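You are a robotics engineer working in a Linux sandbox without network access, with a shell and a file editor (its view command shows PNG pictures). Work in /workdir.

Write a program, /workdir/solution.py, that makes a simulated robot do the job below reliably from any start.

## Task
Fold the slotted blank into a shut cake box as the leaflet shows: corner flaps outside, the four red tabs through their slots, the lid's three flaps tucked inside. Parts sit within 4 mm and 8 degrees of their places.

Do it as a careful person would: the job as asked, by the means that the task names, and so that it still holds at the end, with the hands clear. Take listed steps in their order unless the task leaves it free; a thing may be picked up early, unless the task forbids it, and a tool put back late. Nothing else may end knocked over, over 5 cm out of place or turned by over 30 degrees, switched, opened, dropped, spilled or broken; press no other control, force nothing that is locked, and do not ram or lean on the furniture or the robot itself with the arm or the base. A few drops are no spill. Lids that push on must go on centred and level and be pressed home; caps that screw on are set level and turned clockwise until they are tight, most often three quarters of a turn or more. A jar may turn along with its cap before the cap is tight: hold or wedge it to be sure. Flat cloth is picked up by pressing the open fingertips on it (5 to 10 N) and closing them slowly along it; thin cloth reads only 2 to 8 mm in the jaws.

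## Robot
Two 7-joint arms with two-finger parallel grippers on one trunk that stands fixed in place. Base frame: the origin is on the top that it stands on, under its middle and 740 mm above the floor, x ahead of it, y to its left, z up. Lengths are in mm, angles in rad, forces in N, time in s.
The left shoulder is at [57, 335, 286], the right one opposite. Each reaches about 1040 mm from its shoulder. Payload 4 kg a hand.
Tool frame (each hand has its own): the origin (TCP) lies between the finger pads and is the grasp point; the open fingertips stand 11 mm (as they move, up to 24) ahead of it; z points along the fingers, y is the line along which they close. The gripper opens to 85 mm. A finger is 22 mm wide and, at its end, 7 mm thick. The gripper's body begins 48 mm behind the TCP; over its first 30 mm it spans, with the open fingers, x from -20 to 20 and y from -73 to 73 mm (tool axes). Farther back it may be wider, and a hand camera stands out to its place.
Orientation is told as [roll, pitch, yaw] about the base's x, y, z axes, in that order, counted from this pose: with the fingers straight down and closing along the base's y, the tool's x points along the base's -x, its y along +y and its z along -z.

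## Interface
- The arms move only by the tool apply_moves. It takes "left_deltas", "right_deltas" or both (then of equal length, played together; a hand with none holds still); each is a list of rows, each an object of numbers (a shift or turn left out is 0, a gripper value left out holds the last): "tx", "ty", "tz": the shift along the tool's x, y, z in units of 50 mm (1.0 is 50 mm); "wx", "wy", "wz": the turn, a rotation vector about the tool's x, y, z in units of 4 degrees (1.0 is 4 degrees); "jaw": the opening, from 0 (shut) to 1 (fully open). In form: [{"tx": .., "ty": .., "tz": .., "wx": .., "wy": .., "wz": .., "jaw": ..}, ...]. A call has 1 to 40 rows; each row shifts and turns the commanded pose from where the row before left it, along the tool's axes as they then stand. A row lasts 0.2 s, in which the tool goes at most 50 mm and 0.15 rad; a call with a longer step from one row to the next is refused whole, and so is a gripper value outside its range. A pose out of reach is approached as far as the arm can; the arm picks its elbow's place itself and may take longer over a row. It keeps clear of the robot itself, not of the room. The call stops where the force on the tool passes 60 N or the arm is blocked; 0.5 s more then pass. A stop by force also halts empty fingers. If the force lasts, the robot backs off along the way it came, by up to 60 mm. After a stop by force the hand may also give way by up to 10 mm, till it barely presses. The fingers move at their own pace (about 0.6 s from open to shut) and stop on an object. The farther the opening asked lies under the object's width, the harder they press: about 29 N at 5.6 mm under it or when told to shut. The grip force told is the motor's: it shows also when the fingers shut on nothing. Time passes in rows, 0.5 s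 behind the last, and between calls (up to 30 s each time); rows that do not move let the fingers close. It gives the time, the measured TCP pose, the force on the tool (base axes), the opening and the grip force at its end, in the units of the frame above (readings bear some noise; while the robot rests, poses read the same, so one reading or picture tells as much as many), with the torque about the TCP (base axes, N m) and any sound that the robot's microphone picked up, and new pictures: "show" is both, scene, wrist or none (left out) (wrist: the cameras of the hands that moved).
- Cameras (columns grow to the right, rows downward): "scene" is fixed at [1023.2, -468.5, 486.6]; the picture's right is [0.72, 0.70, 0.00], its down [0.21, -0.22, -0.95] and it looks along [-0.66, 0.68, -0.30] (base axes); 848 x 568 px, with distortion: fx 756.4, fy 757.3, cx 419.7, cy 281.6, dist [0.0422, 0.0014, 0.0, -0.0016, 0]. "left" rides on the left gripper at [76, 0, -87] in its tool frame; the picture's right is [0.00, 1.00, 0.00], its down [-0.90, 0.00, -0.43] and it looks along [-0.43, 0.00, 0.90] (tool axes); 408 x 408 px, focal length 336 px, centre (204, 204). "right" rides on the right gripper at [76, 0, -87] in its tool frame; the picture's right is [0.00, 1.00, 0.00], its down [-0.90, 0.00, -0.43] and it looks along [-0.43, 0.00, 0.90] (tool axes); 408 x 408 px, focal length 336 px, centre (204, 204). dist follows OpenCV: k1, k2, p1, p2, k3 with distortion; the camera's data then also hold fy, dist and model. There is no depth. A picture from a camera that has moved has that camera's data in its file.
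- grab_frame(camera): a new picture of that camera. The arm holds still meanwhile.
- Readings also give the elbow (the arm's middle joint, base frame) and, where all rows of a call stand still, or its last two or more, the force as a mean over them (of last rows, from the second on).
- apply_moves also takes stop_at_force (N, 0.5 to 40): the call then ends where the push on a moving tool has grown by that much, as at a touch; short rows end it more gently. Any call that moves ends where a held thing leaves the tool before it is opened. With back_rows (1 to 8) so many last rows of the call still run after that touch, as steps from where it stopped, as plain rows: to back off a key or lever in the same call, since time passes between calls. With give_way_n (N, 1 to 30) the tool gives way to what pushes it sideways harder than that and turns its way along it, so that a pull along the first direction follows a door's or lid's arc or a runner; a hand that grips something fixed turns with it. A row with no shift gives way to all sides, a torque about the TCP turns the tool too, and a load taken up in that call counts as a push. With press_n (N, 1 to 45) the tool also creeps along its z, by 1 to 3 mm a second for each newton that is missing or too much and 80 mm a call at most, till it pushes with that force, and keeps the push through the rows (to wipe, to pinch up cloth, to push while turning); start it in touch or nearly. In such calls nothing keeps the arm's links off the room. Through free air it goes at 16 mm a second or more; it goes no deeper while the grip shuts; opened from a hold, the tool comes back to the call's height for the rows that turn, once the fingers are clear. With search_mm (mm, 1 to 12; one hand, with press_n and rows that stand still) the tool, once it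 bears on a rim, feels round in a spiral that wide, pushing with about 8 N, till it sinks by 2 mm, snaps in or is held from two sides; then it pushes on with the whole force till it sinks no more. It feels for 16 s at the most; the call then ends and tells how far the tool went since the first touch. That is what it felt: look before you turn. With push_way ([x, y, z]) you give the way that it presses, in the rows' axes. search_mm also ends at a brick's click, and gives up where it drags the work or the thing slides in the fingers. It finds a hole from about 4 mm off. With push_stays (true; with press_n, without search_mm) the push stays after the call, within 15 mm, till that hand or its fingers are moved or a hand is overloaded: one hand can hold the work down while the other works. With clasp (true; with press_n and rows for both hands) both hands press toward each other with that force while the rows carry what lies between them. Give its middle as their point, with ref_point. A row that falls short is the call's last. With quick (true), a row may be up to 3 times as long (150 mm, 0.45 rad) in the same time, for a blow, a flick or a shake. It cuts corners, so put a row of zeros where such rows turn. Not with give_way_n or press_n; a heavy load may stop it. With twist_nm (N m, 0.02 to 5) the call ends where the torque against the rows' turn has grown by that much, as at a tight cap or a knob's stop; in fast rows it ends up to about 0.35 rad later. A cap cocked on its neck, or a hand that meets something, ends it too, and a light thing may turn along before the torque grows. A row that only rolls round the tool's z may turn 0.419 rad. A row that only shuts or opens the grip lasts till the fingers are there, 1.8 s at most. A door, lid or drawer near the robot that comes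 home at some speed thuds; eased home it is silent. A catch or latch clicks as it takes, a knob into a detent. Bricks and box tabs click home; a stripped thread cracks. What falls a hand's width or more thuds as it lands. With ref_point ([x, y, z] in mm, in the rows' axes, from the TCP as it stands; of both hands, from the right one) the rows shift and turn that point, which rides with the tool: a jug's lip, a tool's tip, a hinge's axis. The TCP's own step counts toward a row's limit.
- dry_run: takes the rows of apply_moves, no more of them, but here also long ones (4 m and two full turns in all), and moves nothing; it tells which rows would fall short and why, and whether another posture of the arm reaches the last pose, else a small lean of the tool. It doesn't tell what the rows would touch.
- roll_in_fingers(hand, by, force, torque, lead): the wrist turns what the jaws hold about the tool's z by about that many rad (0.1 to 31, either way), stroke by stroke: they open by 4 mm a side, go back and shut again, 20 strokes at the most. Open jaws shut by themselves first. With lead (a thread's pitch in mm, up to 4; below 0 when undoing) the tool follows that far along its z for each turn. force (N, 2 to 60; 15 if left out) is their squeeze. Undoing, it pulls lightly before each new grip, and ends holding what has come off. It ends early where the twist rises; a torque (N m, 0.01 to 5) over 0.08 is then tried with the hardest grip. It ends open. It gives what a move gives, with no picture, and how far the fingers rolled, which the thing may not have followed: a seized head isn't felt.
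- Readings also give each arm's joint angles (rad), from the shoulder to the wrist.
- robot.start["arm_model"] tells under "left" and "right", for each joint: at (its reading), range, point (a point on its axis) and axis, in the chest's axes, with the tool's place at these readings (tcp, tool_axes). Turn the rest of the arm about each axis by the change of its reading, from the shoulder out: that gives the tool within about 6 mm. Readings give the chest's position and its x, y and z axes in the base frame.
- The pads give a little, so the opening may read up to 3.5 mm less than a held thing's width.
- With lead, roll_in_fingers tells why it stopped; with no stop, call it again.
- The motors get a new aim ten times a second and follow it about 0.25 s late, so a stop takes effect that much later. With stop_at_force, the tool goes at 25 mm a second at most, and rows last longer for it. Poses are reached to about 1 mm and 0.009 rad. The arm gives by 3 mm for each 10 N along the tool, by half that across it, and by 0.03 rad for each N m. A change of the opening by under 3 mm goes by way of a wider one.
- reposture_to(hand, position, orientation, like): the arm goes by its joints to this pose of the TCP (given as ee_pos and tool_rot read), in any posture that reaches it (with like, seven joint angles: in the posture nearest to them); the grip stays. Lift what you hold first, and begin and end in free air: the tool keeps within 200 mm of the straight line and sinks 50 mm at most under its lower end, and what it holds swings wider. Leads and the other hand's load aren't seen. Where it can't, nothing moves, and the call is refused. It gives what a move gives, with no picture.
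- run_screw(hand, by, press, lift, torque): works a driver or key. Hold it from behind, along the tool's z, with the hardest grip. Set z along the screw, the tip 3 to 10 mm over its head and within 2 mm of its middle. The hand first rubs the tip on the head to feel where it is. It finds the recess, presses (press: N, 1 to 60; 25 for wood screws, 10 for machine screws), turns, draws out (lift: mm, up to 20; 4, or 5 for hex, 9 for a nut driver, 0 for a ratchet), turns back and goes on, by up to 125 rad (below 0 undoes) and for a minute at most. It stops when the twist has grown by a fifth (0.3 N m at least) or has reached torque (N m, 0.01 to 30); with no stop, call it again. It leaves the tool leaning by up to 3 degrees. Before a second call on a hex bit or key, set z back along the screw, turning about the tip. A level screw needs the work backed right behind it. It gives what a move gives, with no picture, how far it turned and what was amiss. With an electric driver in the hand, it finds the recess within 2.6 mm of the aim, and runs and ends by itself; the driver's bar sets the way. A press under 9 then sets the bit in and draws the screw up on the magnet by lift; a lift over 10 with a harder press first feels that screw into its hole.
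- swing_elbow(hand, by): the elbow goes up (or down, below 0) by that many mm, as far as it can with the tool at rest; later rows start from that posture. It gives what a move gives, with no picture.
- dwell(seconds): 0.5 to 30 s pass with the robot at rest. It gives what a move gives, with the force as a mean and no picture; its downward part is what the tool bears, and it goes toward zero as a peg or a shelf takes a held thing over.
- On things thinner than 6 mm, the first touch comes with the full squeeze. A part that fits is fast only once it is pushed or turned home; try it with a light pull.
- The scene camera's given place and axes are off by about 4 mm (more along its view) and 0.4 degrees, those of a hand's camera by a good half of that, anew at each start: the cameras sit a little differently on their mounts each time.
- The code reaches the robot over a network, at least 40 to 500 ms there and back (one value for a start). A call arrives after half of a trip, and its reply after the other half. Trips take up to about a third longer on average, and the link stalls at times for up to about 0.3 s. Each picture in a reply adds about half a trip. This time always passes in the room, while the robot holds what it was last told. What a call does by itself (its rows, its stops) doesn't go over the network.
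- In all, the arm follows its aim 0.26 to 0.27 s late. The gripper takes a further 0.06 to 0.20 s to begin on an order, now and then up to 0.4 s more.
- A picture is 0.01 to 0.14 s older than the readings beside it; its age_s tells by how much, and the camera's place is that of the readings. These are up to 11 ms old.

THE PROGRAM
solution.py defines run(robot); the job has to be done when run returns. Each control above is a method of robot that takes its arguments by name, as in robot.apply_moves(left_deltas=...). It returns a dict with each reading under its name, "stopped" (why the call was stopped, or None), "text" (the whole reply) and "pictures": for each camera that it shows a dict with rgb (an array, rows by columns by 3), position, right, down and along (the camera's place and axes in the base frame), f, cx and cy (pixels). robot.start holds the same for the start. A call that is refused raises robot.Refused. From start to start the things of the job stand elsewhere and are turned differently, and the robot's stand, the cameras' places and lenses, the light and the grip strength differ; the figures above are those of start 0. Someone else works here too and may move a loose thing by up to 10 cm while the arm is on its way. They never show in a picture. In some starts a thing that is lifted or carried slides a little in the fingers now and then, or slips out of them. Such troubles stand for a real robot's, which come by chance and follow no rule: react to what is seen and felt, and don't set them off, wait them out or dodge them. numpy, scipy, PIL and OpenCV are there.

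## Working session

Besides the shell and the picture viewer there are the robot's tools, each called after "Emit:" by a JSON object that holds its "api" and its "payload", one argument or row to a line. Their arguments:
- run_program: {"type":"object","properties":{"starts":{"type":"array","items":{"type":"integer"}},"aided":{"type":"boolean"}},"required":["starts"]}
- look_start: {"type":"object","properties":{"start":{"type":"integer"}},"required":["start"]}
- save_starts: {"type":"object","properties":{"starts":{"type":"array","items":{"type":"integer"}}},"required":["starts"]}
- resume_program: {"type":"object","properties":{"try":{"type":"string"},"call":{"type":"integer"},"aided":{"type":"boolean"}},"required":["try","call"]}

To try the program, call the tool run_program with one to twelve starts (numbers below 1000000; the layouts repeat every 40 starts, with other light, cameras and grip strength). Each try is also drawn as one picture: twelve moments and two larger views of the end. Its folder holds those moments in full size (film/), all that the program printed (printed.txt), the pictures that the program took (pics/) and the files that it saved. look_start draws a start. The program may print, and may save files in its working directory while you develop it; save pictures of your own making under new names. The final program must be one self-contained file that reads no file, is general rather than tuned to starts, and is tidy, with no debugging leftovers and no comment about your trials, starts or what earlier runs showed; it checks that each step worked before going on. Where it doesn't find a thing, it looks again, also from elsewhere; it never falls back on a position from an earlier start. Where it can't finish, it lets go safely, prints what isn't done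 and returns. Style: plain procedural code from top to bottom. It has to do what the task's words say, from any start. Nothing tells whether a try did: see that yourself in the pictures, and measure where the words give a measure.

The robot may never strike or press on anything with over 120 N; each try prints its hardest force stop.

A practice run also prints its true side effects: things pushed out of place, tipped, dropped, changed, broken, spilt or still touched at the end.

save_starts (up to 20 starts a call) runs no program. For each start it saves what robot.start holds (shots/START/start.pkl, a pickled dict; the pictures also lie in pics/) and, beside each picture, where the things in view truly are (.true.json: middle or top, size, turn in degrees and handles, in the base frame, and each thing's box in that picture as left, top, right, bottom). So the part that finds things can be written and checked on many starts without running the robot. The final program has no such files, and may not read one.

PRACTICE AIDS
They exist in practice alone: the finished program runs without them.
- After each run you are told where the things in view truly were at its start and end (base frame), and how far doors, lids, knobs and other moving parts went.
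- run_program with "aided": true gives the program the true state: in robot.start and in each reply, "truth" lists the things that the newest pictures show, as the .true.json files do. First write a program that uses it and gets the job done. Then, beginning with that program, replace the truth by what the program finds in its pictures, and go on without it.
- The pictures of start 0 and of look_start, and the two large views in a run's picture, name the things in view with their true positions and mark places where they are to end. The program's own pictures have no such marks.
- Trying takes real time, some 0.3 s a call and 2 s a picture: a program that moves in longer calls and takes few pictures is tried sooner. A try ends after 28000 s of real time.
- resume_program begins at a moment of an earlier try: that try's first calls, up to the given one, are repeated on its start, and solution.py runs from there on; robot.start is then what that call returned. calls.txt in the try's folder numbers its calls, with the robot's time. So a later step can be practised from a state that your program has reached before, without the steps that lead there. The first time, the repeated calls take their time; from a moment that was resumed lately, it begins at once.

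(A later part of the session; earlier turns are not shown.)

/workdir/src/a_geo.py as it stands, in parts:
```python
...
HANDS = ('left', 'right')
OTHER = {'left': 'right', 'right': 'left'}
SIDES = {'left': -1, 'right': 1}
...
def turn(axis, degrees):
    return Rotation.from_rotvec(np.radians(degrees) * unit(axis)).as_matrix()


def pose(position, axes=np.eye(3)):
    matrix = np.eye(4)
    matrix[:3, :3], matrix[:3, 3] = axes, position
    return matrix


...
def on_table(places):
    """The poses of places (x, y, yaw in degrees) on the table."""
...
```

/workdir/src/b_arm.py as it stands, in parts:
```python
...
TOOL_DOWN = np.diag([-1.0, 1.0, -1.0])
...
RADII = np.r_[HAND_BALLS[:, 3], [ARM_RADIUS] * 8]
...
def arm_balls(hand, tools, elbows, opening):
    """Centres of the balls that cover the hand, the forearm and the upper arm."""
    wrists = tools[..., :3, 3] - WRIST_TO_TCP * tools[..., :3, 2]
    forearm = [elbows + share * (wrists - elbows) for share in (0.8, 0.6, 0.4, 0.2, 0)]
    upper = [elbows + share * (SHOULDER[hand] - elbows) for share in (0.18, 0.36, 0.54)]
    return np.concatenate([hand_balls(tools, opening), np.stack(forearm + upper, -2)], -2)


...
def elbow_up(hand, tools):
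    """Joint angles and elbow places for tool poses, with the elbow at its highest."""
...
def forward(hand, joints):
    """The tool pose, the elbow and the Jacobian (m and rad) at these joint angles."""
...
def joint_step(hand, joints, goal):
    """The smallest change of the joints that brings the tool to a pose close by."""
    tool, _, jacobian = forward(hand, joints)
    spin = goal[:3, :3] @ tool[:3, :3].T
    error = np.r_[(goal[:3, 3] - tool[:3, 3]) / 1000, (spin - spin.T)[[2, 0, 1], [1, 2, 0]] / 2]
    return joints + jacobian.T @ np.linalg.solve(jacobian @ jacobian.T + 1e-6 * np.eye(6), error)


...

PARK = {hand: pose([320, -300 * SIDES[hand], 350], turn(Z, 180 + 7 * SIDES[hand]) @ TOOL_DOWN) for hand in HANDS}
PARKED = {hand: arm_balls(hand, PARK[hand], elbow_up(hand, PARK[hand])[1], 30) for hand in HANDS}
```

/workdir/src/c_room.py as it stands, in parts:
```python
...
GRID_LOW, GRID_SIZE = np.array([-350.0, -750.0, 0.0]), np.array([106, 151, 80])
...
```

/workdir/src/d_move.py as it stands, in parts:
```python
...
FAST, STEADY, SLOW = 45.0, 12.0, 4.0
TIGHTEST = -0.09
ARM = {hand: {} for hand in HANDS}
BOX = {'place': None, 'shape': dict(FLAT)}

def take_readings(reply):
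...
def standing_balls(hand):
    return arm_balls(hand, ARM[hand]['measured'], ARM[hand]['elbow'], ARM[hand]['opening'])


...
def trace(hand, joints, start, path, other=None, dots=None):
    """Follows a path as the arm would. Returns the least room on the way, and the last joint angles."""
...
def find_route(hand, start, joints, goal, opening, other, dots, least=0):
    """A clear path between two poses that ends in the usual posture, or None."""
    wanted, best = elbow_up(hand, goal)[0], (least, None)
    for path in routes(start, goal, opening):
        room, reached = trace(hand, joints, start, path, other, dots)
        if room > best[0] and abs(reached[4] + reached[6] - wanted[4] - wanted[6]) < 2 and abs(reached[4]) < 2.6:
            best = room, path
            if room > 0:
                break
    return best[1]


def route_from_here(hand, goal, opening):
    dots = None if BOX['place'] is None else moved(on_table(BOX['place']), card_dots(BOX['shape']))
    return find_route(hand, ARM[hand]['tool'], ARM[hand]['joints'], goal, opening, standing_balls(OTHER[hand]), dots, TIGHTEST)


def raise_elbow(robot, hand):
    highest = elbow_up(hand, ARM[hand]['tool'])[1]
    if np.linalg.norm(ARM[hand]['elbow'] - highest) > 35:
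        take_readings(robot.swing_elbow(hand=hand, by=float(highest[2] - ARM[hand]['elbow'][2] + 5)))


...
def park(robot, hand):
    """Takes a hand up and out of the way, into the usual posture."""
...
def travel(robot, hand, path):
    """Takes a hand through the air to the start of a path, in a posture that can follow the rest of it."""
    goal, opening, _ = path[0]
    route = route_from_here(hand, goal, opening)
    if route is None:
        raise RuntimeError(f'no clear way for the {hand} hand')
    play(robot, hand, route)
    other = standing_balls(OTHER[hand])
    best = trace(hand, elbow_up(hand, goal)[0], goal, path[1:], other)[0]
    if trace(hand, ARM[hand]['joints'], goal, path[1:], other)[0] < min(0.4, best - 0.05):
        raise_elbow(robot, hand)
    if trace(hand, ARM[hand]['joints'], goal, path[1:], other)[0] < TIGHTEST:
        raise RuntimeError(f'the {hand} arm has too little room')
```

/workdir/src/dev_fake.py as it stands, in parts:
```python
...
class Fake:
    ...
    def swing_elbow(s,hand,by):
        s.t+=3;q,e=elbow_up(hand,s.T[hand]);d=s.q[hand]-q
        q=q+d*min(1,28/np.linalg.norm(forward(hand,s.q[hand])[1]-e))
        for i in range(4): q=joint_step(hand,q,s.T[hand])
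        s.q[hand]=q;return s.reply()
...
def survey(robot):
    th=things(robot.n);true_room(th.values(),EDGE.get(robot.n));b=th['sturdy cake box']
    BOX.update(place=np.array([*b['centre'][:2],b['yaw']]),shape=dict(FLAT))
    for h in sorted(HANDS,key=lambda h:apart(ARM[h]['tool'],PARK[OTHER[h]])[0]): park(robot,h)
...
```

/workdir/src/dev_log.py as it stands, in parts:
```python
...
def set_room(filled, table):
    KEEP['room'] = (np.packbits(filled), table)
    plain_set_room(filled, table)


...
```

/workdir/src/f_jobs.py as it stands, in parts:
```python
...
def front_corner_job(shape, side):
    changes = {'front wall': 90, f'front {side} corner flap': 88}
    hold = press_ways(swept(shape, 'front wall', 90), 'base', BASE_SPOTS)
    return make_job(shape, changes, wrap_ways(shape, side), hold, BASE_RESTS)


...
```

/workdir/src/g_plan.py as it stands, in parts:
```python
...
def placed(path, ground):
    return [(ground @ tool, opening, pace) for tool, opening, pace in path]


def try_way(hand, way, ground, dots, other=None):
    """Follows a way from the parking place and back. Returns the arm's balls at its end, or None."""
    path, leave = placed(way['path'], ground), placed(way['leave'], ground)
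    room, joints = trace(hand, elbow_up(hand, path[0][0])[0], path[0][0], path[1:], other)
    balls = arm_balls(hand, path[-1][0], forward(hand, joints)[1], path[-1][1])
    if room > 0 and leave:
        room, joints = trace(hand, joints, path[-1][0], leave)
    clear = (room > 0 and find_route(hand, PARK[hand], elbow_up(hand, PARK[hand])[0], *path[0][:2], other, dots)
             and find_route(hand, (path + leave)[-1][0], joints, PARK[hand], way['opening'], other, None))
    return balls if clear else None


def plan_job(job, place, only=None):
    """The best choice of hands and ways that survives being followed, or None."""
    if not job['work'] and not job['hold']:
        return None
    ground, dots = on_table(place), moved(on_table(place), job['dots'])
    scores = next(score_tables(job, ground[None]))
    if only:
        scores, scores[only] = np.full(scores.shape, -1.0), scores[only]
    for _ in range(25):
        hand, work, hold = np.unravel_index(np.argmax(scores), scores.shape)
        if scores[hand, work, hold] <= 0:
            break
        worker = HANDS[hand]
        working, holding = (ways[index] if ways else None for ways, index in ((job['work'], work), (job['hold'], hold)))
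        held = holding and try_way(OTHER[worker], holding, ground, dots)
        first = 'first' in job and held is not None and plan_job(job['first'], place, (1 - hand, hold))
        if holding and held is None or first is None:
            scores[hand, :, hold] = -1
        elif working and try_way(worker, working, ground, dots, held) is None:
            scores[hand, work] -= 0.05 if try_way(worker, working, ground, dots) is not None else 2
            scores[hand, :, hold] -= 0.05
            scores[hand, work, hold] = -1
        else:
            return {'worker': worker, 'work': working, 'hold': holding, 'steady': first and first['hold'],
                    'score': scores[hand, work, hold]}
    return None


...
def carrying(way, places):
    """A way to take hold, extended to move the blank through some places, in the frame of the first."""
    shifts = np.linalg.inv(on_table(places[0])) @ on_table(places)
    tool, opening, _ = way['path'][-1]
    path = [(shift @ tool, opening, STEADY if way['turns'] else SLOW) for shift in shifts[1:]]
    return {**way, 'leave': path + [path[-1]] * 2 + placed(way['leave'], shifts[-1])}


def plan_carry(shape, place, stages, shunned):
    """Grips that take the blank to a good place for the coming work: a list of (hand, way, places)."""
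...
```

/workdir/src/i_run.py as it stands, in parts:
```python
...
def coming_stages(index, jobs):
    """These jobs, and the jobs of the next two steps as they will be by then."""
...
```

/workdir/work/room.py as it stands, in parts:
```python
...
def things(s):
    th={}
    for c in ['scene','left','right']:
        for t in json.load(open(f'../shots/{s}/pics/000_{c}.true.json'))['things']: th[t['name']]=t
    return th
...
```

```bash
cd /workdir/src; cat dev_room.py dev_truth.py dev_log.py dev_fake.py x_bench.py mk.py; echo ------; diff x_bench.py x1.py
```

```text
def true_room(things, table=None):
    filled = np.zeros(GRID_SIZE, bool)
    for t in things:
        if 'leaflet' in t['name']:
            L = (GRID - [t['centre'][0], t['centre'][1], 0]) @ turn(Z, t['yaw'])
            filled |= (np.abs(L[..., 0]) < 212) & (np.abs(L[..., 1]) < 100) & (L[..., 2] < np.clip((L[..., 1] + 100) * 2.4, 10, 268))
        if 't-shirt' in t['name']:
            filled |= (np.hypot(GRID[..., 0] - t['centre'][0], GRID[..., 1] - t['centre'][1]) < 115) & (GRID[..., 2] < 150)
    filled |= (np.abs(GRID[..., 1]) > 540) | (GRID[..., 0] > 580) | (GRID[..., 0] + GRID[..., 1] > 800)
    set_room(filled, GRID[:, :, 0, 0] < (table or 600))


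from scipy.optimize import least_squares
EDGE = {0: 300, 8: 390, 13: 300, 14: 200, 15: 250, 16: 300, 23: 300, 25: 300, 29: 300, 32: 300, 34: 300, 37: 300, 39: 300}
PIVOT = {'left wall': 0, 'right wall': 0, 'front wall': 0, 'back wall': 0, 'lid': 0, 'tuck flap': 0}
PIVOT.update({n: 33.9 for n in PANELS if 'corner' in n})


def from_truth(truth):
    seen = {t['name'][16:] or 'box': t for t in truth if 'sturdy' in t['name']}
    now = {n: t['now'] for n, t in seen.items() if 'now' in t}
    shape = {**BOX['shape'], **now}
    names = [n for n in seen if n in PIVOT]
    def miss(p):
        frames = panel_frames({**shape, 'tipped': p[3]})
        spots = [moved(on_table(p[:3]) @ frames[n], [[PIVOT[n], 0, 0]])[0] - seen[n]['pivot'] for n in names]
        if 'box' in seen:
            spots.append(moved(on_table(p[:3]) @ frames['base'], [[0, 0, 0]])[0] - seen['box']['centre'])
        return np.r_[np.ravel(spots), 0.01 * (p - first)]
    first = np.r_[BOX['place'], BOX['shape']['tipped']]
    fit = least_squares(miss, first)
    return fit.x, now, np.abs(fit.fun).max()


def brief(name):
    return ''.join(w[0] for w in name.split())


def look(robot, camera='scene', hands_off=True):
    p, now, worst = from_truth(robot.grab_frame(camera=camera)['truth'])
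    odd = {brief(n): a for n, a in sorted(now.items()) if abs(a - BOX['shape'][n]) > 0.6}
    if hands_off or np.abs(p[:3] - BOX['place']).max() > 1.5: note('look', camera, 'moved', (p - np.r_[BOX['place'], BOX['shape']['tipped']]).round(1), 'fit %.1f' % worst, odd)
    BOX['place'] = p[:3]
    if hands_off:
        BOX['shape'].update({n: a for n, a in now.items() if n != 'back wall' and (n != 'lid' or not BOX['shape']['tipped'] and BOX['shape']['back wall'])})


def look_closely(robot, hand):
    look(robot, hand, False)


def survey(robot):
    things = {t['name']: t for t in robot.start['truth']}
    box = things['sturdy cake box']
    BOX['place'] = np.array([*box['centre'][:2], box['yaw']])
    true_room(things.values(), EDGE.get(START % 40))
    for hand in sorted(HANDS, key=lambda hand: apart(ARM[hand]['tool'], PARK[OTHER[hand]])[0]):
        park(robot, hand)
    look(robot)




# ---------------------------------------------------------------- DEV logging and resuming
import base64, pickle, zlib, time
DEV = {'calls': 0, 'time': 0, 'saved': -1, 'log': open('log.txt', 'w')}


def note(*words, loud=None):
    line = '%3d %4.0f ' % (DEV['calls'], DEV['time']) + ' '.join(map(str, words))
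    DEV['log'].write(line + '\n'); DEV['log'].flush()
    if loud or LOUD:
        print(line)


def note_way(ways, *name):
    ways[-1]['name'] = name


class Counted:
    def __init__(self, robot):
        self.robot, self.start, self.Refused = robot, robot.start, robot.Refused

    def __getattr__(self, name):
        def call(*a, **k):
            DEV['calls'] += 1
            reply = getattr(self.robot, name)(*a, **k)
            DEV['time'] = reply.get('time', DEV['time'])
            DEV['reply'] = reply
            return reply
        return call


def checkpoint(robot):
    if DEV['saved'] != DEV['calls']:
        DEV['saved'] = DEV['calls']
        state = {name: globals()[name] for name in ('ARM', 'BOX', 'DONE', 'KEEP', 'CAMERA') if name in globals()}
        open('state_%03d.z' % DEV['calls'], 'wb').write(zlib.compress(pickle.dumps(state)))


KEEP = {}
plain_run, plain_survey, plain_set_room = run, survey, set_room


def set_room(filled, table):
    KEEP['room'] = (np.packbits(filled), table)
    plain_set_room(filled, table)


def survey(robot):
    if not RESUME:
        return plain_survey(robot)
    for name, value in pickle.loads(zlib.decompress(base64.b64decode(RESUME[1]))).items():
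        globals()[name].update(value)
    DEV['calls'] = DEV['saved'] = RESUME[0]
    set_room(np.unpackbits(KEEP['room'][0])[:GRID_SIZE.prod()].reshape(GRID_SIZE).astype(bool), KEEP['room'][1])


def run(robot):
    plain_run(Counted(robot))
    note('end', loud=True)
import sys,time,json,pickle,os
os.chdir('/workdir/src')
for f in 'a_geo b_arm c_room d_move e_ways f_jobs g_plan dev_room i_run'.split(): exec(compile(open(f+'.py').read(),f+'.py','exec'))
sys.path.insert(0,'../work');from room import things
EDGE={0:300,8:390,13:300,14:200,15:250,16:300,23:300,25:300,29:300,32:300,34:300,37:300,39:300}
class Refused(Exception): pass
class Fake:
    Refused=Refused
    def __init__(s,n):
        s.n=n;s.start=pickle.load(open(f'../shots/{n}/start.pkl','rb'));s.t=0;s.rep=0
        s.q={h:np.array(s.start[h+'_joint angles']) for h in HANDS};s.open={h:85 for h in HANDS}
        s.T={h:pose(s.start[h+'_ee_pos'],Rotation.from_euler('xyz',s.start[h+'_tool_rot']).as_matrix()@TOOL_DOWN) for h in HANDS}
    def reply(s,text=''):
        r={'text':text,'stopped':None}
        for h in HANDS:
            r.update({h+'_ee_pos':s.T[h][:3,3],h+'_tool_rot':Rotation.from_matrix(s.T[h][:3,:3]@TOOL_DOWN).as_euler('xyz'),h+'_joint angles':s.q[h],h+'_elbow':forward(h,s.q[h])[1],h+'_wrist_force':[0,0,22],h+'_opening':s.open[h]})
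        return r
    def apply_moves(s,**k):
        s.t+=0.9
        for h in HANDS:
            for r in k.get(h+'_deltas',[]):
                s.t+=0.2
                G=s.T[h]@pose(50*np.array([r['tx'],r['ty'],r['tz']]),Rotation.from_rotvec(4*np.array([r['wx'],r['wy'],r['wz']]),degrees=True).as_matrix())
                for T in between(s.T[h],G,22,0.07): s.q[h]=joint_step(h,joint_step(h,s.q[h],T),T)
                s.T[h]=G
                if 'jaw' in r: s.open[h]=85*r['jaw']
                if (s.q[h]<JOINT_LOW).any() or (s.q[h]>JOINT_HIGH).any():
                    import traceback;print(s.q[h].round(2),G[:3,3].round(),[f.name for f in traceback.extract_stack()][3:]);return s.reply('out of reach')
        return s.reply()
    def swing_elbow(s,hand,by):
        s.t+=3;q,e=elbow_up(hand,s.T[hand]);d=s.q[hand]-q
        q=q+d*min(1,28/np.linalg.norm(forward(hand,s.q[hand])[1]-e))
        for i in range(4): q=joint_step(hand,q,s.T[hand])
        s.q[hand]=q;return s.reply()
    def reposture_to(s,hand,position,orientation,like):
        s.t+=10;s.rep+=1;s.T[hand]=pose(position,Rotation.from_euler('xyz',orientation).as_matrix()@TOOL_DOWN);s.q[hand]=np.array(like);return s.reply()
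rng=np.random.default_rng(1);LOG=[]
def note(*a):
    LOG.append(' '.join(map(str,a)))
    if V: print('%4.0f'%(time.time()-T0),LOG[-1])
def note_way(ways,*name): ways[-1]['name']=name
def checkpoint(robot): pass
def look_closely(robot,hand): robot.t+=1.5
def look(robot): robot.t+=2;BOX['place']=BOX['place']+rng.normal(0,1,3)*[1,1,0.3]
def survey(robot):
    th=things(robot.n);true_room(th.values(),EDGE.get(robot.n));b=th['sturdy cake box']
    BOX.update(place=np.array([*b['centre'][:2],b['yaw']]),shape=dict(FLAT))
    for h in sorted(HANDS,key=lambda h:apart(ARM[h]['tool'],PARK[OTHER[h]])[0]): park(robot,h)
V=len(sys.argv)==2
for n in map(int,sys.argv[1:]):
    T0=time.time();LOG.clear();DONE.clear();r=Fake(n);run(r)
    print(n,'cpu %.0f robot %.0f'%(time.time()-T0,r.t),'repostures',r.rep,'carries',sum(l.startswith('carry') for l in LOG),'min score',min([l[-4:] for l in LOG if '_job' in l] or '-'),'last:',[l for l in LOG if 'stroke' not in l][-1:],flush=True)

def probe(robot, hand, way, cuts, panels):
    """plays a way in pieces, printing force and true angles"""
    travel(robot, hand, placed(way['path'] + way['leave'], on_table(BOX['place'])))
    settle(robot, hand); look_closely(robot, hand)
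    G = ARM[hand]['ground'] = on_table(BOX['place'])
    path = placed(way['path'], G); note('probe', hand, *way.get('name', ''), len(path))
    cuts = [1] + [c if c > 0 else len(path) + c for c in cuts] + [len(path)]
    for a, b in zip(cuts, cuts[1:]):
        said = play(robot, hand, path[a:b])
        err = (ARM[hand]['measured'][:3, 3] - ARM[hand]['tool'][:3, 3]) @ G[:3, :3]
        F, Fo = ARM[hand]['force'] @ G[:3, :3], ARM[OTHER[hand]]['force'] @ G[:3, :3]
        p, now, _ = from_truth(robot.grab_frame(camera=hand)['truth'])
        note(' step', b - 1, 'err', err.round(1), 'F', F.round(1), 'hold', Fo.round(), 'slid', (p - np.r_[BOX['place'], 0]).round(1), {brief(n): now.get(n) for n in panels}, 'CLICK' * ('click' in said))

def bench(robot, job, cuts, panels, hcuts=None):
    plan = plan_job(job, BOX['place'])
    if plan is None:
        relocate(robot, [[job]], [BOX['place']]); plan = plan_job(job, BOX['place'])
    worker, holder = plan['worker'], OTHER[plan['worker']]
    if plan['steady']: begin(robot, worker, plan['steady'])
    if plan['hold'] and hcuts:
        probe(robot, holder, plan['hold'], hcuts, panels)
        if 'press' in plan['hold']: press_down(robot, holder, plan['hold']['press'])
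    elif plan['hold']: begin(robot, holder, plan['hold'])
    BOX['shape'].update({name: job['after'][name] for name in ('tipped', 'back wall')})
    BOX['place'] = place_of(on_table(BOX['place']) @ on_table(job['shift']))
    if plan['steady']: finish(robot, worker, plan['steady'])
    if plan['work']: probe(robot, worker, plan['work'], cuts, panels)
    BOX['shape'] = dict(job['after'])
    if plan['work']: finish(robot, worker, plan['work'])
    if plan['hold']: finish(robot, holder, plan['hold'])
    look(robot); checkpoint(robot)
"""mk.py [truth] [quiet] [start=N] [resume=runs/dir:call] [extra=file]  -> ../solution.py"""
import sys,os,base64,re
os.chdir('/workdir/src');A=dict((a.split('=')+[1])[:2] for a in sys.argv[1:])
parts='a_geo b_arm c_room d_move e_ways f_jobs g_plan'.split()+(['dev_room','dev_truth'] if 'truth' in A else ['h_see'])+['i_run']
text=''.join(open(p+'.py').read() for p in parts)
if 'final' in A:
    text=re.sub(r'(?m)^ *(note|note_way|checkpoint)\(.*\n','',text)
else:
    res=None
    if 'resume' in A:
        d,c=A['resume'].split(':');res=(int(c),base64.b64encode(open(f'../runs/{d}/state_{int(c):03d}.z','rb').read()).decode())
    text+=f"\nLOUD = {'quiet' not in A}\nSTART = {A.get('start',19)}\nRESUME = {res!r}\n"
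    if 'extra' in A: text+=open(A['extra']).read()
    text+=open('dev_log.py').read()
compile(text,'s','exec');open('../solution.py','w').write(text);print(len(text.split('\n')),'lines');os.system('date')
------
33a34,38
> def run(robot):
>     take_readings(robot.start); survey(robot)
>     do_step(robot, 3)
>     for side in SIDES:
>         bench(robot, back_corner_job(BOX['shape'], side), [6, -9, -6], ['back wall', 'lid', f'back {side} corner flap', f'back {side} tab', f'{side} wall'], None if BOX['shape']['tipped'] else [6, 9, 15, 21])
```

```bash
cd /workdir; ls work runs runs/022_start19 runs/022_start19/pics | head -150; cat work/room.py; cat runs/022_start19/log.txt | tail -60
```

```text
runs:
002_start1
004_start19
005_start19
006_start19
007_start19
008_start19
009_start19
010_start19
011_start19
012_start19
013_start19
014_start19
015_start19
016_start13
017_start1
017_start13
017_start19
017_start2
018_start19
019_start19
020_start19
021_start19
022_start19
023_start19

runs/022_start19:
calls.txt
film
film.png
log.txt
pics
printed.txt
solution.py
state_159.z

runs/022_start19/pics:
182_scene.json
182_scene.png
185_right.json
185_right.png
192_left.json
192_left.png
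200_scene.json
200_scene.png

work:
an8.py
an8b.py
e1.py
e2.py
e3.py
e3b.py
e3c.py
e4.py
e5.py
e6.py
e7.py
e8.py
geo1.py
k0.py
kin0.py
l.py
lib0.py
mast.py
mot0.py
prim0.py
rect.py
room.py
sheet0.png
sheet1.png
sheet2.png
sheet3.png
survey.py
v.png
v2.png
import json,pickle,numpy as np,cv2
def things(s):
    th={}
    for c in ['scene','left','right']:
        for t in json.load(open(f'../shots/{s}/pics/000_{c}.true.json'))['things']: th[t['name']]=t
    return th
if __name__=='__main__':
    ims=[]
    for s in range(40):
        th=things(s);L=th.get('cake box leaflet');T=th.get('green staff t-shirt');b=th['sturdy cake box']
        o=''
        if L and T:
            a=np.radians(L['yaw']);R=np.array([[np.cos(a),-np.sin(a)],[np.sin(a),np.cos(a)]])
            o=str(np.round(R.T@(np.array(T['centre'][:2])-L['centre'][:2])))
        print(s,b['centre'][:2],b['yaw'],'L',L and (L['centre'][:2],L['yaw']),'T',T and T['centre'][:2],o)
        P=pickle.load(open(f'../shots/{s}/start.pkl','rb'))['pictures']['scene']
        xs,ys=np.meshgrid(np.arange(900,-700,-5.),np.arange(900,-900,-5.),indexing='ij')
        X=np.stack([xs,ys,0*xs],-1)-P['position']
        z=X@P['along'];u=X@P['right']/z;v=X@P['down']/z
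        u=np.where(z>0,u*P['f']+P['cx'],-1);v=v*P['f']+P['cy']
        im=cv2.remap(P['rgb'][:,:,::-1],u.astype('f4'),v.astype('f4'),cv2.INTER_LINEAR)
        f=lambda x,y:(int((900-y)/5),int((900-x)/5))
        for q in [(60,330),(60,-330),(0,0)]: cv2.circle(im,f(*q),10,(0,0,255),1)
        cv2.rectangle(im,f(520,450),f(-50,-450),(0,255,0),1)
        cv2.putText(im,str(s),(5,25),0,0.9,(0,255,255),2)
        ims.append(im)
    sel=[1,3,4,6,7,9,21,22,30,36,38,28,19,2,5]
    cv2.imwrite('v.png',np.vstack([np.hstack([ims[k] for k in sel[i*5:i*5+5]]) for i in range(3)]))
143    0 front_corner_job left left 1.41
145  382 settle [-0.1 -1.  -1.2] [ 0.1 -1.4 -0.8] 0.004
149  388 way right base [-10.  38.   1.] [-0.3  0.  -1. ] F [ 3.  3. 19.] 
151  393 settle [ 0.5 -0.2 -0.4] [ 0.7 -0.2 -0. ] 0.004
154  410 way left 0 12 1 F [-1.  0.  1.] ['heard: click']
158  422 swung [ 0.2 -0.2 -1. ]
159  422 look scene moved [ 0.2 -0.5 -0.4  0. ] fit 0.5 {'flcf': 90.7}
159  422 carry right pinch [ 251.  150. -168.] -> [ 226. -250.   12.]
161  443 swung [-0.2 -1.3  0.2]
```

```bash
cd /workdir/src; cat f1.txt; kill 3197; python3 - <<'E'
import re
s=open('d_move.py').read()
s=s.replace('''    """A clear path between two poses that ends in the usual posture, or None."""
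    wanted, best = elbow_up(hand, goal)[0], (least, None)''','''    """A clear path between two poses that ends in the usual posture (or None), and the joint angles there."""
    wanted, best = elbow_up(hand, goal)[0], (least, None, None)''')
s=s.replace('''            best = room, path
            if room > 0:
                break
    return best[1]
''','''            best = room, path, reached
            if room > 0:
                break
    return best[1:]
''')
s=s.replace("standing_balls(OTHER[hand]), dots, TIGHTEST)\n","standing_balls(OTHER[hand]), dots, TIGHTEST)[0]\n")
s=s.replace('''def raise_elbow(robot, hand):
    highest = elbow_up(hand, ARM[hand]['tool'])[1]
    if np.linalg.norm(ARM[hand]['elbow'] - highest) > 35:
        take_readings(robot.swing_elbow(hand=hand, by=float(highest[2] - ARM[hand]['elbow'][2] + 5)))
''','''def with_elbow_raised(hand, joints, tool):
    """The joint angles to expect from raising the elbow, which ends a little short of its highest place."""
    best, highest = elbow_up(hand, tool)
    joints = best + (joints - best) * ELBOW_SLACK / max(np.linalg.norm(forward(hand, joints)[1] - highest), ELBOW_SLACK)
    return joint_step(hand, joint_step(hand, joints, tool), tool)


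def raise_elbow(robot, hand):
    highest = elbow_up(hand, ARM[hand]['tool'])[1]
    if np.linalg.norm(ARM[hand]['elbow'] - highest) > ELBOW_SLACK:
        take_readings(robot.swing_elbow(hand=hand, by=float(highest[2] - ARM[hand]['elbow'][2] + 5)))
''')
s=s.replace("TIGHTEST = -0.09\n","TIGHTEST = -0.09\nELBOW_SLACK = 35.0\n")
s=s.replace('''    other = standing_balls(OTHER[hand])
    best = trace(hand, elbow_up(hand, goal)[0], goal, path[1:], other)[0]
    if trace(hand, ARM[hand]['joints'], goal, path[1:], other)[0] < min(0.4, best - 0.05):
''','''    other = standing_balls(OTHER[hand])
    best = trace(hand, with_elbow_raised(hand, ARM[hand]['joints'], goal), goal, path[1:], other)[0]
    if trace(hand, ARM[hand]['joints'], goal, path[1:], other)[0] < min(0.4, best - 0.02):
''')
open('d_move.py','w').write(s)
s=open('g_plan.py').read()
a=s.index('def try_way');b=s.index('def plan_job')
s=s[:a]+'''def try_way(hand, way, ground, dots, other=None):
    """Follows a way from the parking place and back. Returns the arm's balls at its end, or None."""
    path, leave = placed(way['path'], ground), placed(way['leave'], ground)
    start, opening, _ = path[0]
    if trace(hand, elbow_up(hand, start)[0], start, path[1:] + leave, other)[0] <= 0:
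        return None
    route, arrived = find_route(hand, ARM[hand]['tool'], ARM[hand]['joints'], start, opening, other, dots)
    for joints in (arrived, with_elbow_raised(hand, arrived, start)) if route else ():
        room, joints = trace(hand, joints, start, path[1:], other)
        balls = arm_balls(hand, path[-1][0], forward(hand, joints)[1], path[-1][1])
        if room > 0 and leave:
            room, joints = trace(hand, joints, path[-1][0], leave)
        if room > 0 and find_route(hand, (path + leave)[-1][0], joints, PARK[hand], way['opening'], other, None)[0]:
            return balls
    return None


'''+s[b:]
open('g_plan.py','w').write(s)
E
python3 mk.py truth resume=022_start19:159 extra=x1.py
```

```text
0 cpu 61 robot 797 repostures 1 carries 3 min score 0.95 last: ['way left 0 25 -16 1 F [ 0.  0. 22.] ']
1 cpu 61 robot 781 repostures 0 carries 3 min score 0.63 last: ['way right 0 25 -32 1 F [ 0.  0. 22.] ']
2 cpu 92 robot 835 repostures 0 carries 5 min score 0.91 last: ['way left 0 25 0 1 F [ 0.  0. 22.] ']
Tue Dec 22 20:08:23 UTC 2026
1305 lines
```

Emit:
{"api": "resume_program", "payload": {
  "try": "022_start19",
  "call": 159,
  "aided": true
}}

```text
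start 19: the program crashed; ended at 449 s after 2 calls; force stops 0; side effects: none; picture: runs/024_start19/film.png
truly, at the start (base frame, mm): sturdy cake box middle [220.0, -12.0, 1.0], turned -166.0 degrees; cake box leaflet middle [487.0, -317.0, 133.0], turned -87.0 degrees; green staff t-shirt middle [607.0, 143.0, 44.0], its own corners (two of the hem, then the upper outer ends) [[513.0, 135.0, 4.0], [617.0, 162.0, 2.0], [526.0, 14.0, 12.0], [538.0, 202.0, 1.0]], the middle of its top edge [717.0, 111.0, 5.0], 12% lying open; sturdy cake box left dust flap middle [350.0, -174.0, 6.0], turned to 14.0 degrees (shut 90.0, open 0.0); sturdy cake box front left tab middle [304.0, 90.0, 12.0], turned to 16.0 degrees (shut 84.0, open 0.0); sturdy cake box back left tab middle [342.0, -64.0, 8.0], turned to 16.0 degrees (shut 84.0, open 0.0); sturdy cake box tuck flap middle [282.0, -262.0, 4.0], turned to 16.0 degrees (shut 90.0, open 0.0); sturdy cake box back left corner flap middle [325.0, -82.0, 3.0], turned to 10.0 degrees (shut 90.0, open 0.0); sturdy cake box front left corner flap middle [280.0, 98.0, 10.0], turned to 10.0 degrees (shut 90.0, open 0.0); sturdy cake box lid middle [265.0, -194.0, 1.0], turned to -0.0 degrees (shut 90.0, open 0.0); sturdy cake box left wall middle [319.0, 13.0, 9.0], turned to 14.0 degrees (shut 90.0, open 0.0); sturdy cake box back wall middle [243.0, -103.0, 1.0], turned to -0.0 degrees (shut 90.0, open 0.0); sturdy cake box right dust flap middle [181.0, -215.0, 6.0], turned to 14.0 degrees (shut 90.0, open 0.0); sturdy cake box front wall middle [198.0, 79.0, 8.0], turned to 12.0 degrees (shut 90.0, open 0.0); sturdy cake box back right corner flap middle [160.0, -123.0, 3.0], turned to 10.0 degrees (shut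 90.0, open 0.0)
truly, at the end (base frame, mm): sturdy cake box middle [251.0, 150.0, 1.0], turned -168.0 degrees; sturdy cake box right wall middle [185.0, 136.0, 35.0], turned to 93.7 degrees (shut 90.0, open 0.0); sturdy cake box back right tab middle [183.0, 53.0, 28.0], turned to 81.1 degrees (shut 84.0, open 0.0); sturdy cake box front right corner flap middle [156.0, 190.0, 33.0], turned to 5.9 degrees (shut 90.0, open 0.0); sturdy cake box front right tab middle [142.0, 180.0, 20.0], turned to 86.2 degrees (shut 84.0, open 0.0); sturdy cake box front wall middle [238.0, 209.0, 34.0], turned to 90.5 degrees (shut 90.0, open 0.0); sturdy cake box back right corner flap middle [192.0, 42.0, 12.0], turned to 50.0 degrees (shut 90.0, open 0.0); sturdy cake box left wall middle [318.0, 164.0, 35.0], turned to 90.0 degrees (shut 90.0, open 0.0); sturdy cake box back wall middle [270.0, 57.0, 1.0], turned to 0.0 degrees (shut 90.0, open 0.0); sturdy cake box front left corner flap middle [310.0, 210.0, 33.0], turned to 90.7 degrees (shut 90.0, open 0.0); sturdy cake box front left tab middle [308.0, 193.0, 20.0], turned to 87.0 degrees (shut 84.0, open 0.0); sturdy cake box back left tab middle [349.0, 88.0, 28.0], turned to 92.2 degrees (shut 84.0, open 0.0); sturdy cake box back left corner flap middle [347.0, 75.0, 12.0], turned to 54.2 degrees (shut 90.0, open 0.0); sturdy cake box right dust flap middle [204.0, -52.0, 6.0], turned to 14.0 degrees (shut 90.0, open 0.0); sturdy cake box lid middle [289.0, -34.0, 1.0], turned to -0.0 degrees (shut 90.0, open 0.0); sturdy cake box tuck flap middle [303.0, -103.0, 4.0], turned to 16.0 degrees (shut 90.0, open 0.0)
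truly, parts that move: sturdy cake box left dust flap turns from 90 (shut) to 0 (open) degrees: 14 at the start, 14 to 14 on the way, 14 at the end; sturdy cake box front left tab turns from 84 (shut) to 0 (open) degrees: 16 at the start, 16 to 87 on the way, 87 at the end; sturdy cake box back left tab turns from 84 (shut) to 0 (open) degrees: 16 at the start, 16 to 92.2 on the way, 92.2 at the end; sturdy cake box tuck flap turns from 90 (shut) to 0 (open) degrees: 16 at the start, 16 to 16 on the way, 16 at the end; sturdy cake box back left corner flap turns from 90 (shut) to 0 (open) degrees: 10 at the start, 10 to 54.2 on the way, 54.2 at the end; sturdy cake box front left corner flap turns from 90 (shut) to 0 (open) degrees: 10 at the start, 10 to 90.7 on the way, 90.7 at the end; sturdy cake box lid turns from 90 (shut) to 0 (open) degrees: -0 at the start, -0 to -0 on the way, -0 at the end; sturdy cake box left wall turns from 90 (shut) to 0 (open) degrees: 14 at the start, 14 to 90 on the way, 90 at the end
159    0 carry right pinch [ 251.  150. -168.] -> [ 226. -250.   12.]
Traceback (most recent call last):
  File "solution.py", line 1303, in run
    plain_run(Counted(robot))
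    ~~~~~~~~~^^^^^^^^^^^^^^^^
  File "solution.py", line 1242, in run
    do_step(robot, 3)
    ~~~~~~~^^^^^^^^^^
  File "solution.py", line 1184, in do_step
    relocate(robot, coming_stages(index, jobs), shunned)
    ~~~~~~~~^^^^^^^^^^^^^^^^^^^^^^^^^^^^^^^^^^^^^^^^^^^^
  File "solution.py", line 1155, in relocate
    begin(robot, hand, way)
    ~~~~~^^^^^^^^^^^^^^^^^^
  File "solution.py", line 1113, in begin
    travel(robot, hand, placed(way['path'] + way['leave'], on_table(BOX['place'])))
    ~~~~~~^^^^^^^^^^^^^^^^^^^^^^^^^^^^^^^^^^^^^^^^^^^^^^^^^^^^^^^^^^^^^^^^^^^^^^^^^
  File "solution.py", line 494, in travel
    raise RuntimeError(f'the {hand} arm has too little room')
RuntimeError: the right arm has too little room
```

```bash
cd /workdir/src; cat ../runs/024_start19/calls.txt | tail -4; cat > t_load.py <<'E'
import sys,os,pickle,zlib,time
os.chdir('/workdir/src')
for f in 'a_geo b_arm c_room d_move e_ways f_jobs g_plan dev_room i_run'.split(): exec(compile(open(f+'.py').read(),f+'.py','exec'))
def note(*a): print(*a)
def note_way(ways,*name): ways[-1]['name']=name
KEEP={}
def load(d,c):
    for n,v in pickle.loads(zlib.decompress(open(f'../runs/{d}/state_{c:03d}.z','rb').read())).items(): globals().setdefault(n,{}).update(v)
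    set_room(np.unpackbits(KEEP['room'][0])[:GRID_SIZE.prod()].reshape(GRID_SIZE).astype(bool), KEEP['room'][1])
np.set_printoptions(suppress=True,precision=2,linewidth=170)
E
cat > /tmp/t.py <<'E'
exec(open('/workdir/src/t_load.py').read())
load('022_start19',159)
print(BOX['place'],{h:ARM[h]['joints']-elbow_up(h,ARM[h]['tool'])[0] for h in HANDS})
jobs=[front_corner_job(BOX['shape'],'right')]
legs=plan_carry(BOX['shape'],BOX['place'],coming_stages(3,jobs),[BOX['place']])
hand,way,track=legs[0];print(hand,way['name'],track)
w=carrying(way,track);path=placed(w['path']+w['leave'],on_table(track[0]))
r,j=find_route(hand,ARM[hand]['tool'],ARM[hand]['joints'],path[0][0],26,None,None)
print(j,elbow_up(hand,path[0][0])[0])
for q in (j,with_elbow_raised(hand,j,path[0][0]),elbow_up(hand,path[0][0])[0]):
    print(trace(hand,q,path[0][0],path[1:]),trace(hand,q,path[0][0],path[1:],standing_balls('left'))[0])
E
OMP_NUM_THREADS=1 python3 /tmp/t.py
```

```text
158 421.5 s swing_elbow
159 421.9 s grab_frame
160 445.7 s apply_moves
161 448.9 s swing_elbow
[ 250.74  149.78 -168.27] {'left': array([-0.02,  0.01, -0.01, -0.01, -0.  ,  0.  ,  0.01]), 'right': array([-0.63, -0.01, -0.53, -0.01, -0.06, -0.  ,  0.12])}
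right ('right wall', 15, 0, 1) [[ 250.74  149.78 -168.27]
 [ 225.74  141.44 -153.27]
 [ 200.74  124.78 -138.27]
 [ 184.08   99.78 -123.27]
 [ 175.74   74.78 -108.27]
 [ 184.08   49.78  -93.27]
 [ 200.74   24.78  -78.27]
 [ 217.41   -0.22  -63.27]
 [ 225.74  -25.22  -48.27]
 [ 225.74  -50.22  -33.27]
 [ 225.74  -75.22  -18.27]
 [ 225.74 -100.22   -3.27]
 [ 225.74 -125.22    6.73]
 [ 225.74 -150.22   11.73]
 [ 225.74 -175.22   11.73]
 [ 225.74 -200.22   11.73]
 [ 225.74 -225.22   11.73]
 [ 225.74 -250.22   11.73]]
[-1.19 -0.77 -2.01  1.65 -0.74  1.21 -2.01] [ 1.3   0.52 -0.    1.65  0.    0.98 -2.66]
(-1, array([-2.61, -0.39, -3.03,  2.44, -0.13,  0.32,  1.48])) -1
(np.float64(0.2849935436172803), array([-0.75,  0.51, -1.62,  2.29,  0.63,  0.98,  0.51])) 0.2849935436172803
(np.float64(0.96), array([-0.72,  0.32, -1.41,  2.29,  0.42,  0.84,  0.8 ])) 0.96
```

```bash
cd /workdir/src; python3 - <<'E'
s=open('d_move.py').read()
a=s.index("    best, highest = elbow_up(hand, tool)");b=s.index("def raise_elbow")
s=s[:a]+'''    highest = elbow_up(hand, tool)[1]
    for _ in range(50):
        _, elbow, jacobian = forward(hand, joints)
        if np.linalg.norm(elbow - highest) < ELBOW_SLACK:
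            break
        idle = 0.04 * np.linalg.svd(jacobian)[2][-1]
        joints = joint_step(hand, max(joints + idle, joints - idle, key=lambda near: forward(hand, near)[1][2]), tool)
    return joints


'''+s[b:]
s=s.replace("        if room > best[0] and abs(reached[4] + reached[6] - wanted[4] - wanted[6]) < 2 and abs(reached[4]) < 2.6:",
"        off = reached - wanted\n        if room > best[0] and abs(off[4] + off[6]) < 2 and abs(reached[4]) < 2.6 and abs(off[0]) < 1.3:")
open('d_move.py','w').write(s)
E
cat > /tmp/t.py <<'E'
exec(open('/workdir/src/t_load.py').read())
for x,y,z,l in [(320,300,350,0),(300,300,330,35),(320,300,330,30),(330,290,320,28),(340,280,310,25),(340,260,310,30),(320,260,310,35)]:
    T=pose([x,-y,z],turn(Y,l)@turn(Z,187)@TOOL_DOWN);q,e=elbow_up('right',T);b=arm_balls('right',T,e,30)
    print(x,y,z,l,q,'xmax',(b[:,0]+RADII).max().round(),'zmin',(b[:18,2]-RADII[:18]).min().round(),'diag',((b[:,0]-b[:,1])+1.41*RADII).max().round())
import sys;sys.path.insert(0,'../work');from room import things
for s in range(40):
    t=things(s).get('cake box leaflet');print(s,t and (t['centre'],t['yaw']),end='; ')
E
OMP_NUM_THREADS=1 python3 /tmp/t.py
```

```text
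320 300 350 0 [ 0.11 -0.12 -0.    1.83 -0.    1.43  0.01] xmax 430.0 zmin 326.0 diag 733.0
300 300 330 35 [ 0.07  0.29 -0.    1.62 -0.04  1.84  0.05] xmax 531.0 zmin 307.0 diag 854.0
320 300 330 30 [ 0.07  0.28 -0.    1.59 -0.04  1.79  0.05] xmax 528.0 zmin 307.0 diag 851.0
330 290 320 28 [ 0.1   0.28 -0.    1.6  -0.05  1.75  0.03] xmax 529.0 zmin 296.0 diag 842.0
340 280 310 25 [ 0.12  0.28 -0.    1.62 -0.05  1.68  0.01] xmax 525.0 zmin 286.0 diag 828.0
340 260 310 30 [ 0.16  0.35 -0.    1.56 -0.08  1.75 -0.03] xmax 548.0 zmin 287.0 diag 831.0
320 260 310 35 [ 0.16  0.37 -0.    1.58 -0.09  1.8  -0.03] xmax 551.0 zmin 287.0 diag 834.0
0 None; 1 ([625.0, -225.0, 133.0], -44.0); 2 ([492.0, -159.0, 133.0], -97.0); 3 ([501.0, -217.0, 133.0], -54.0); 4 ([639.0, -227.0, 133.0], -39.0); 5 ([478.0, -235.0, 133.0], -83.0); 6 ([637.0, -259.0, 133.0], -49.0); 7 ([590.0, -264.0, 133.0], -47.0); 8 None; 9 ([549.0, -169.0, 133.0], -37.0); 10 ([457.0, -426.0, 133.0], -85.0); 11 ([450.0, -360.0, 133.0], -96.0); 12 ([452.0, -226.0, 133.0], -94.0); 13 None; 14 None; 15 None; 16 None; 17 ([477.0, -160.0, 133.0], -86.0); 18 ([482.0, -260.0, 133.0], -101.0); 19 ([487.0, -317.0, 133.0], -87.0); 20 ([467.0, -334.0, 133.0], -81.0); 21 ([592.0, -287.0, 133.0], -62.0); 22 ([599.0, -281.0, 133.0], -56.0); 23 None; 24 ([487.0, -245.0, 133.0], -100.0); 25 None; 26 ([497.0, -525.0, 133.0], -102.0); 27 ([448.0, -521.0, 133.0], -104.0); 28 ([302.0, -343.0, 133.0], -91.0); 29 None; 30 None; 31 ([480.0, -344.0, 133.0], -105.0); 32 None; 33 ([474.0, -238.0, 133.0], -82.0); 34 None; 35 ([473.0, -229.0, 133.0], -90.0); 36 None; 37 None; 38 ([614.0, -293.0, 133.0], -49.0); 39 None; 
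```

```bash
cd /workdir/src; python3 - <<'E'
s=open('b_arm.py').read()
s=s.replace("PARK = {hand: pose([320, -300 * SIDES[hand], 350], turn(Z, 180 + 7 * SIDES[hand]) @ TOOL_DOWN) for hand in HANDS}",
"PARK = {hand: pose([325, -260 * SIDES[hand], 320], turn(Y, 24) @ turn(Z, 180 + 7 * SIDES[hand]) @ TOOL_DOWN) for hand in HANDS}")
open('b_arm.py','w').write(s)
s=open('x1.py').read()
s=s.replace("take_readings(robot.start); survey(robot)\n","take_readings(robot.start); survey(robot)\n    for hand in HANDS: park(robot, hand)\n")
open('x1.py','w').write(s)
E
python3 mk.py truth resume=022_start19:159 extra=x1.py; (OMP_NUM_THREADS=1 python3 dev_fake.py 0 1 2 3 4 5 6 7 8 9 10 11 12 13 > f1.txt 2>&1 &)
```

```text
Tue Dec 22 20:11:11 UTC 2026
1312 lines
```

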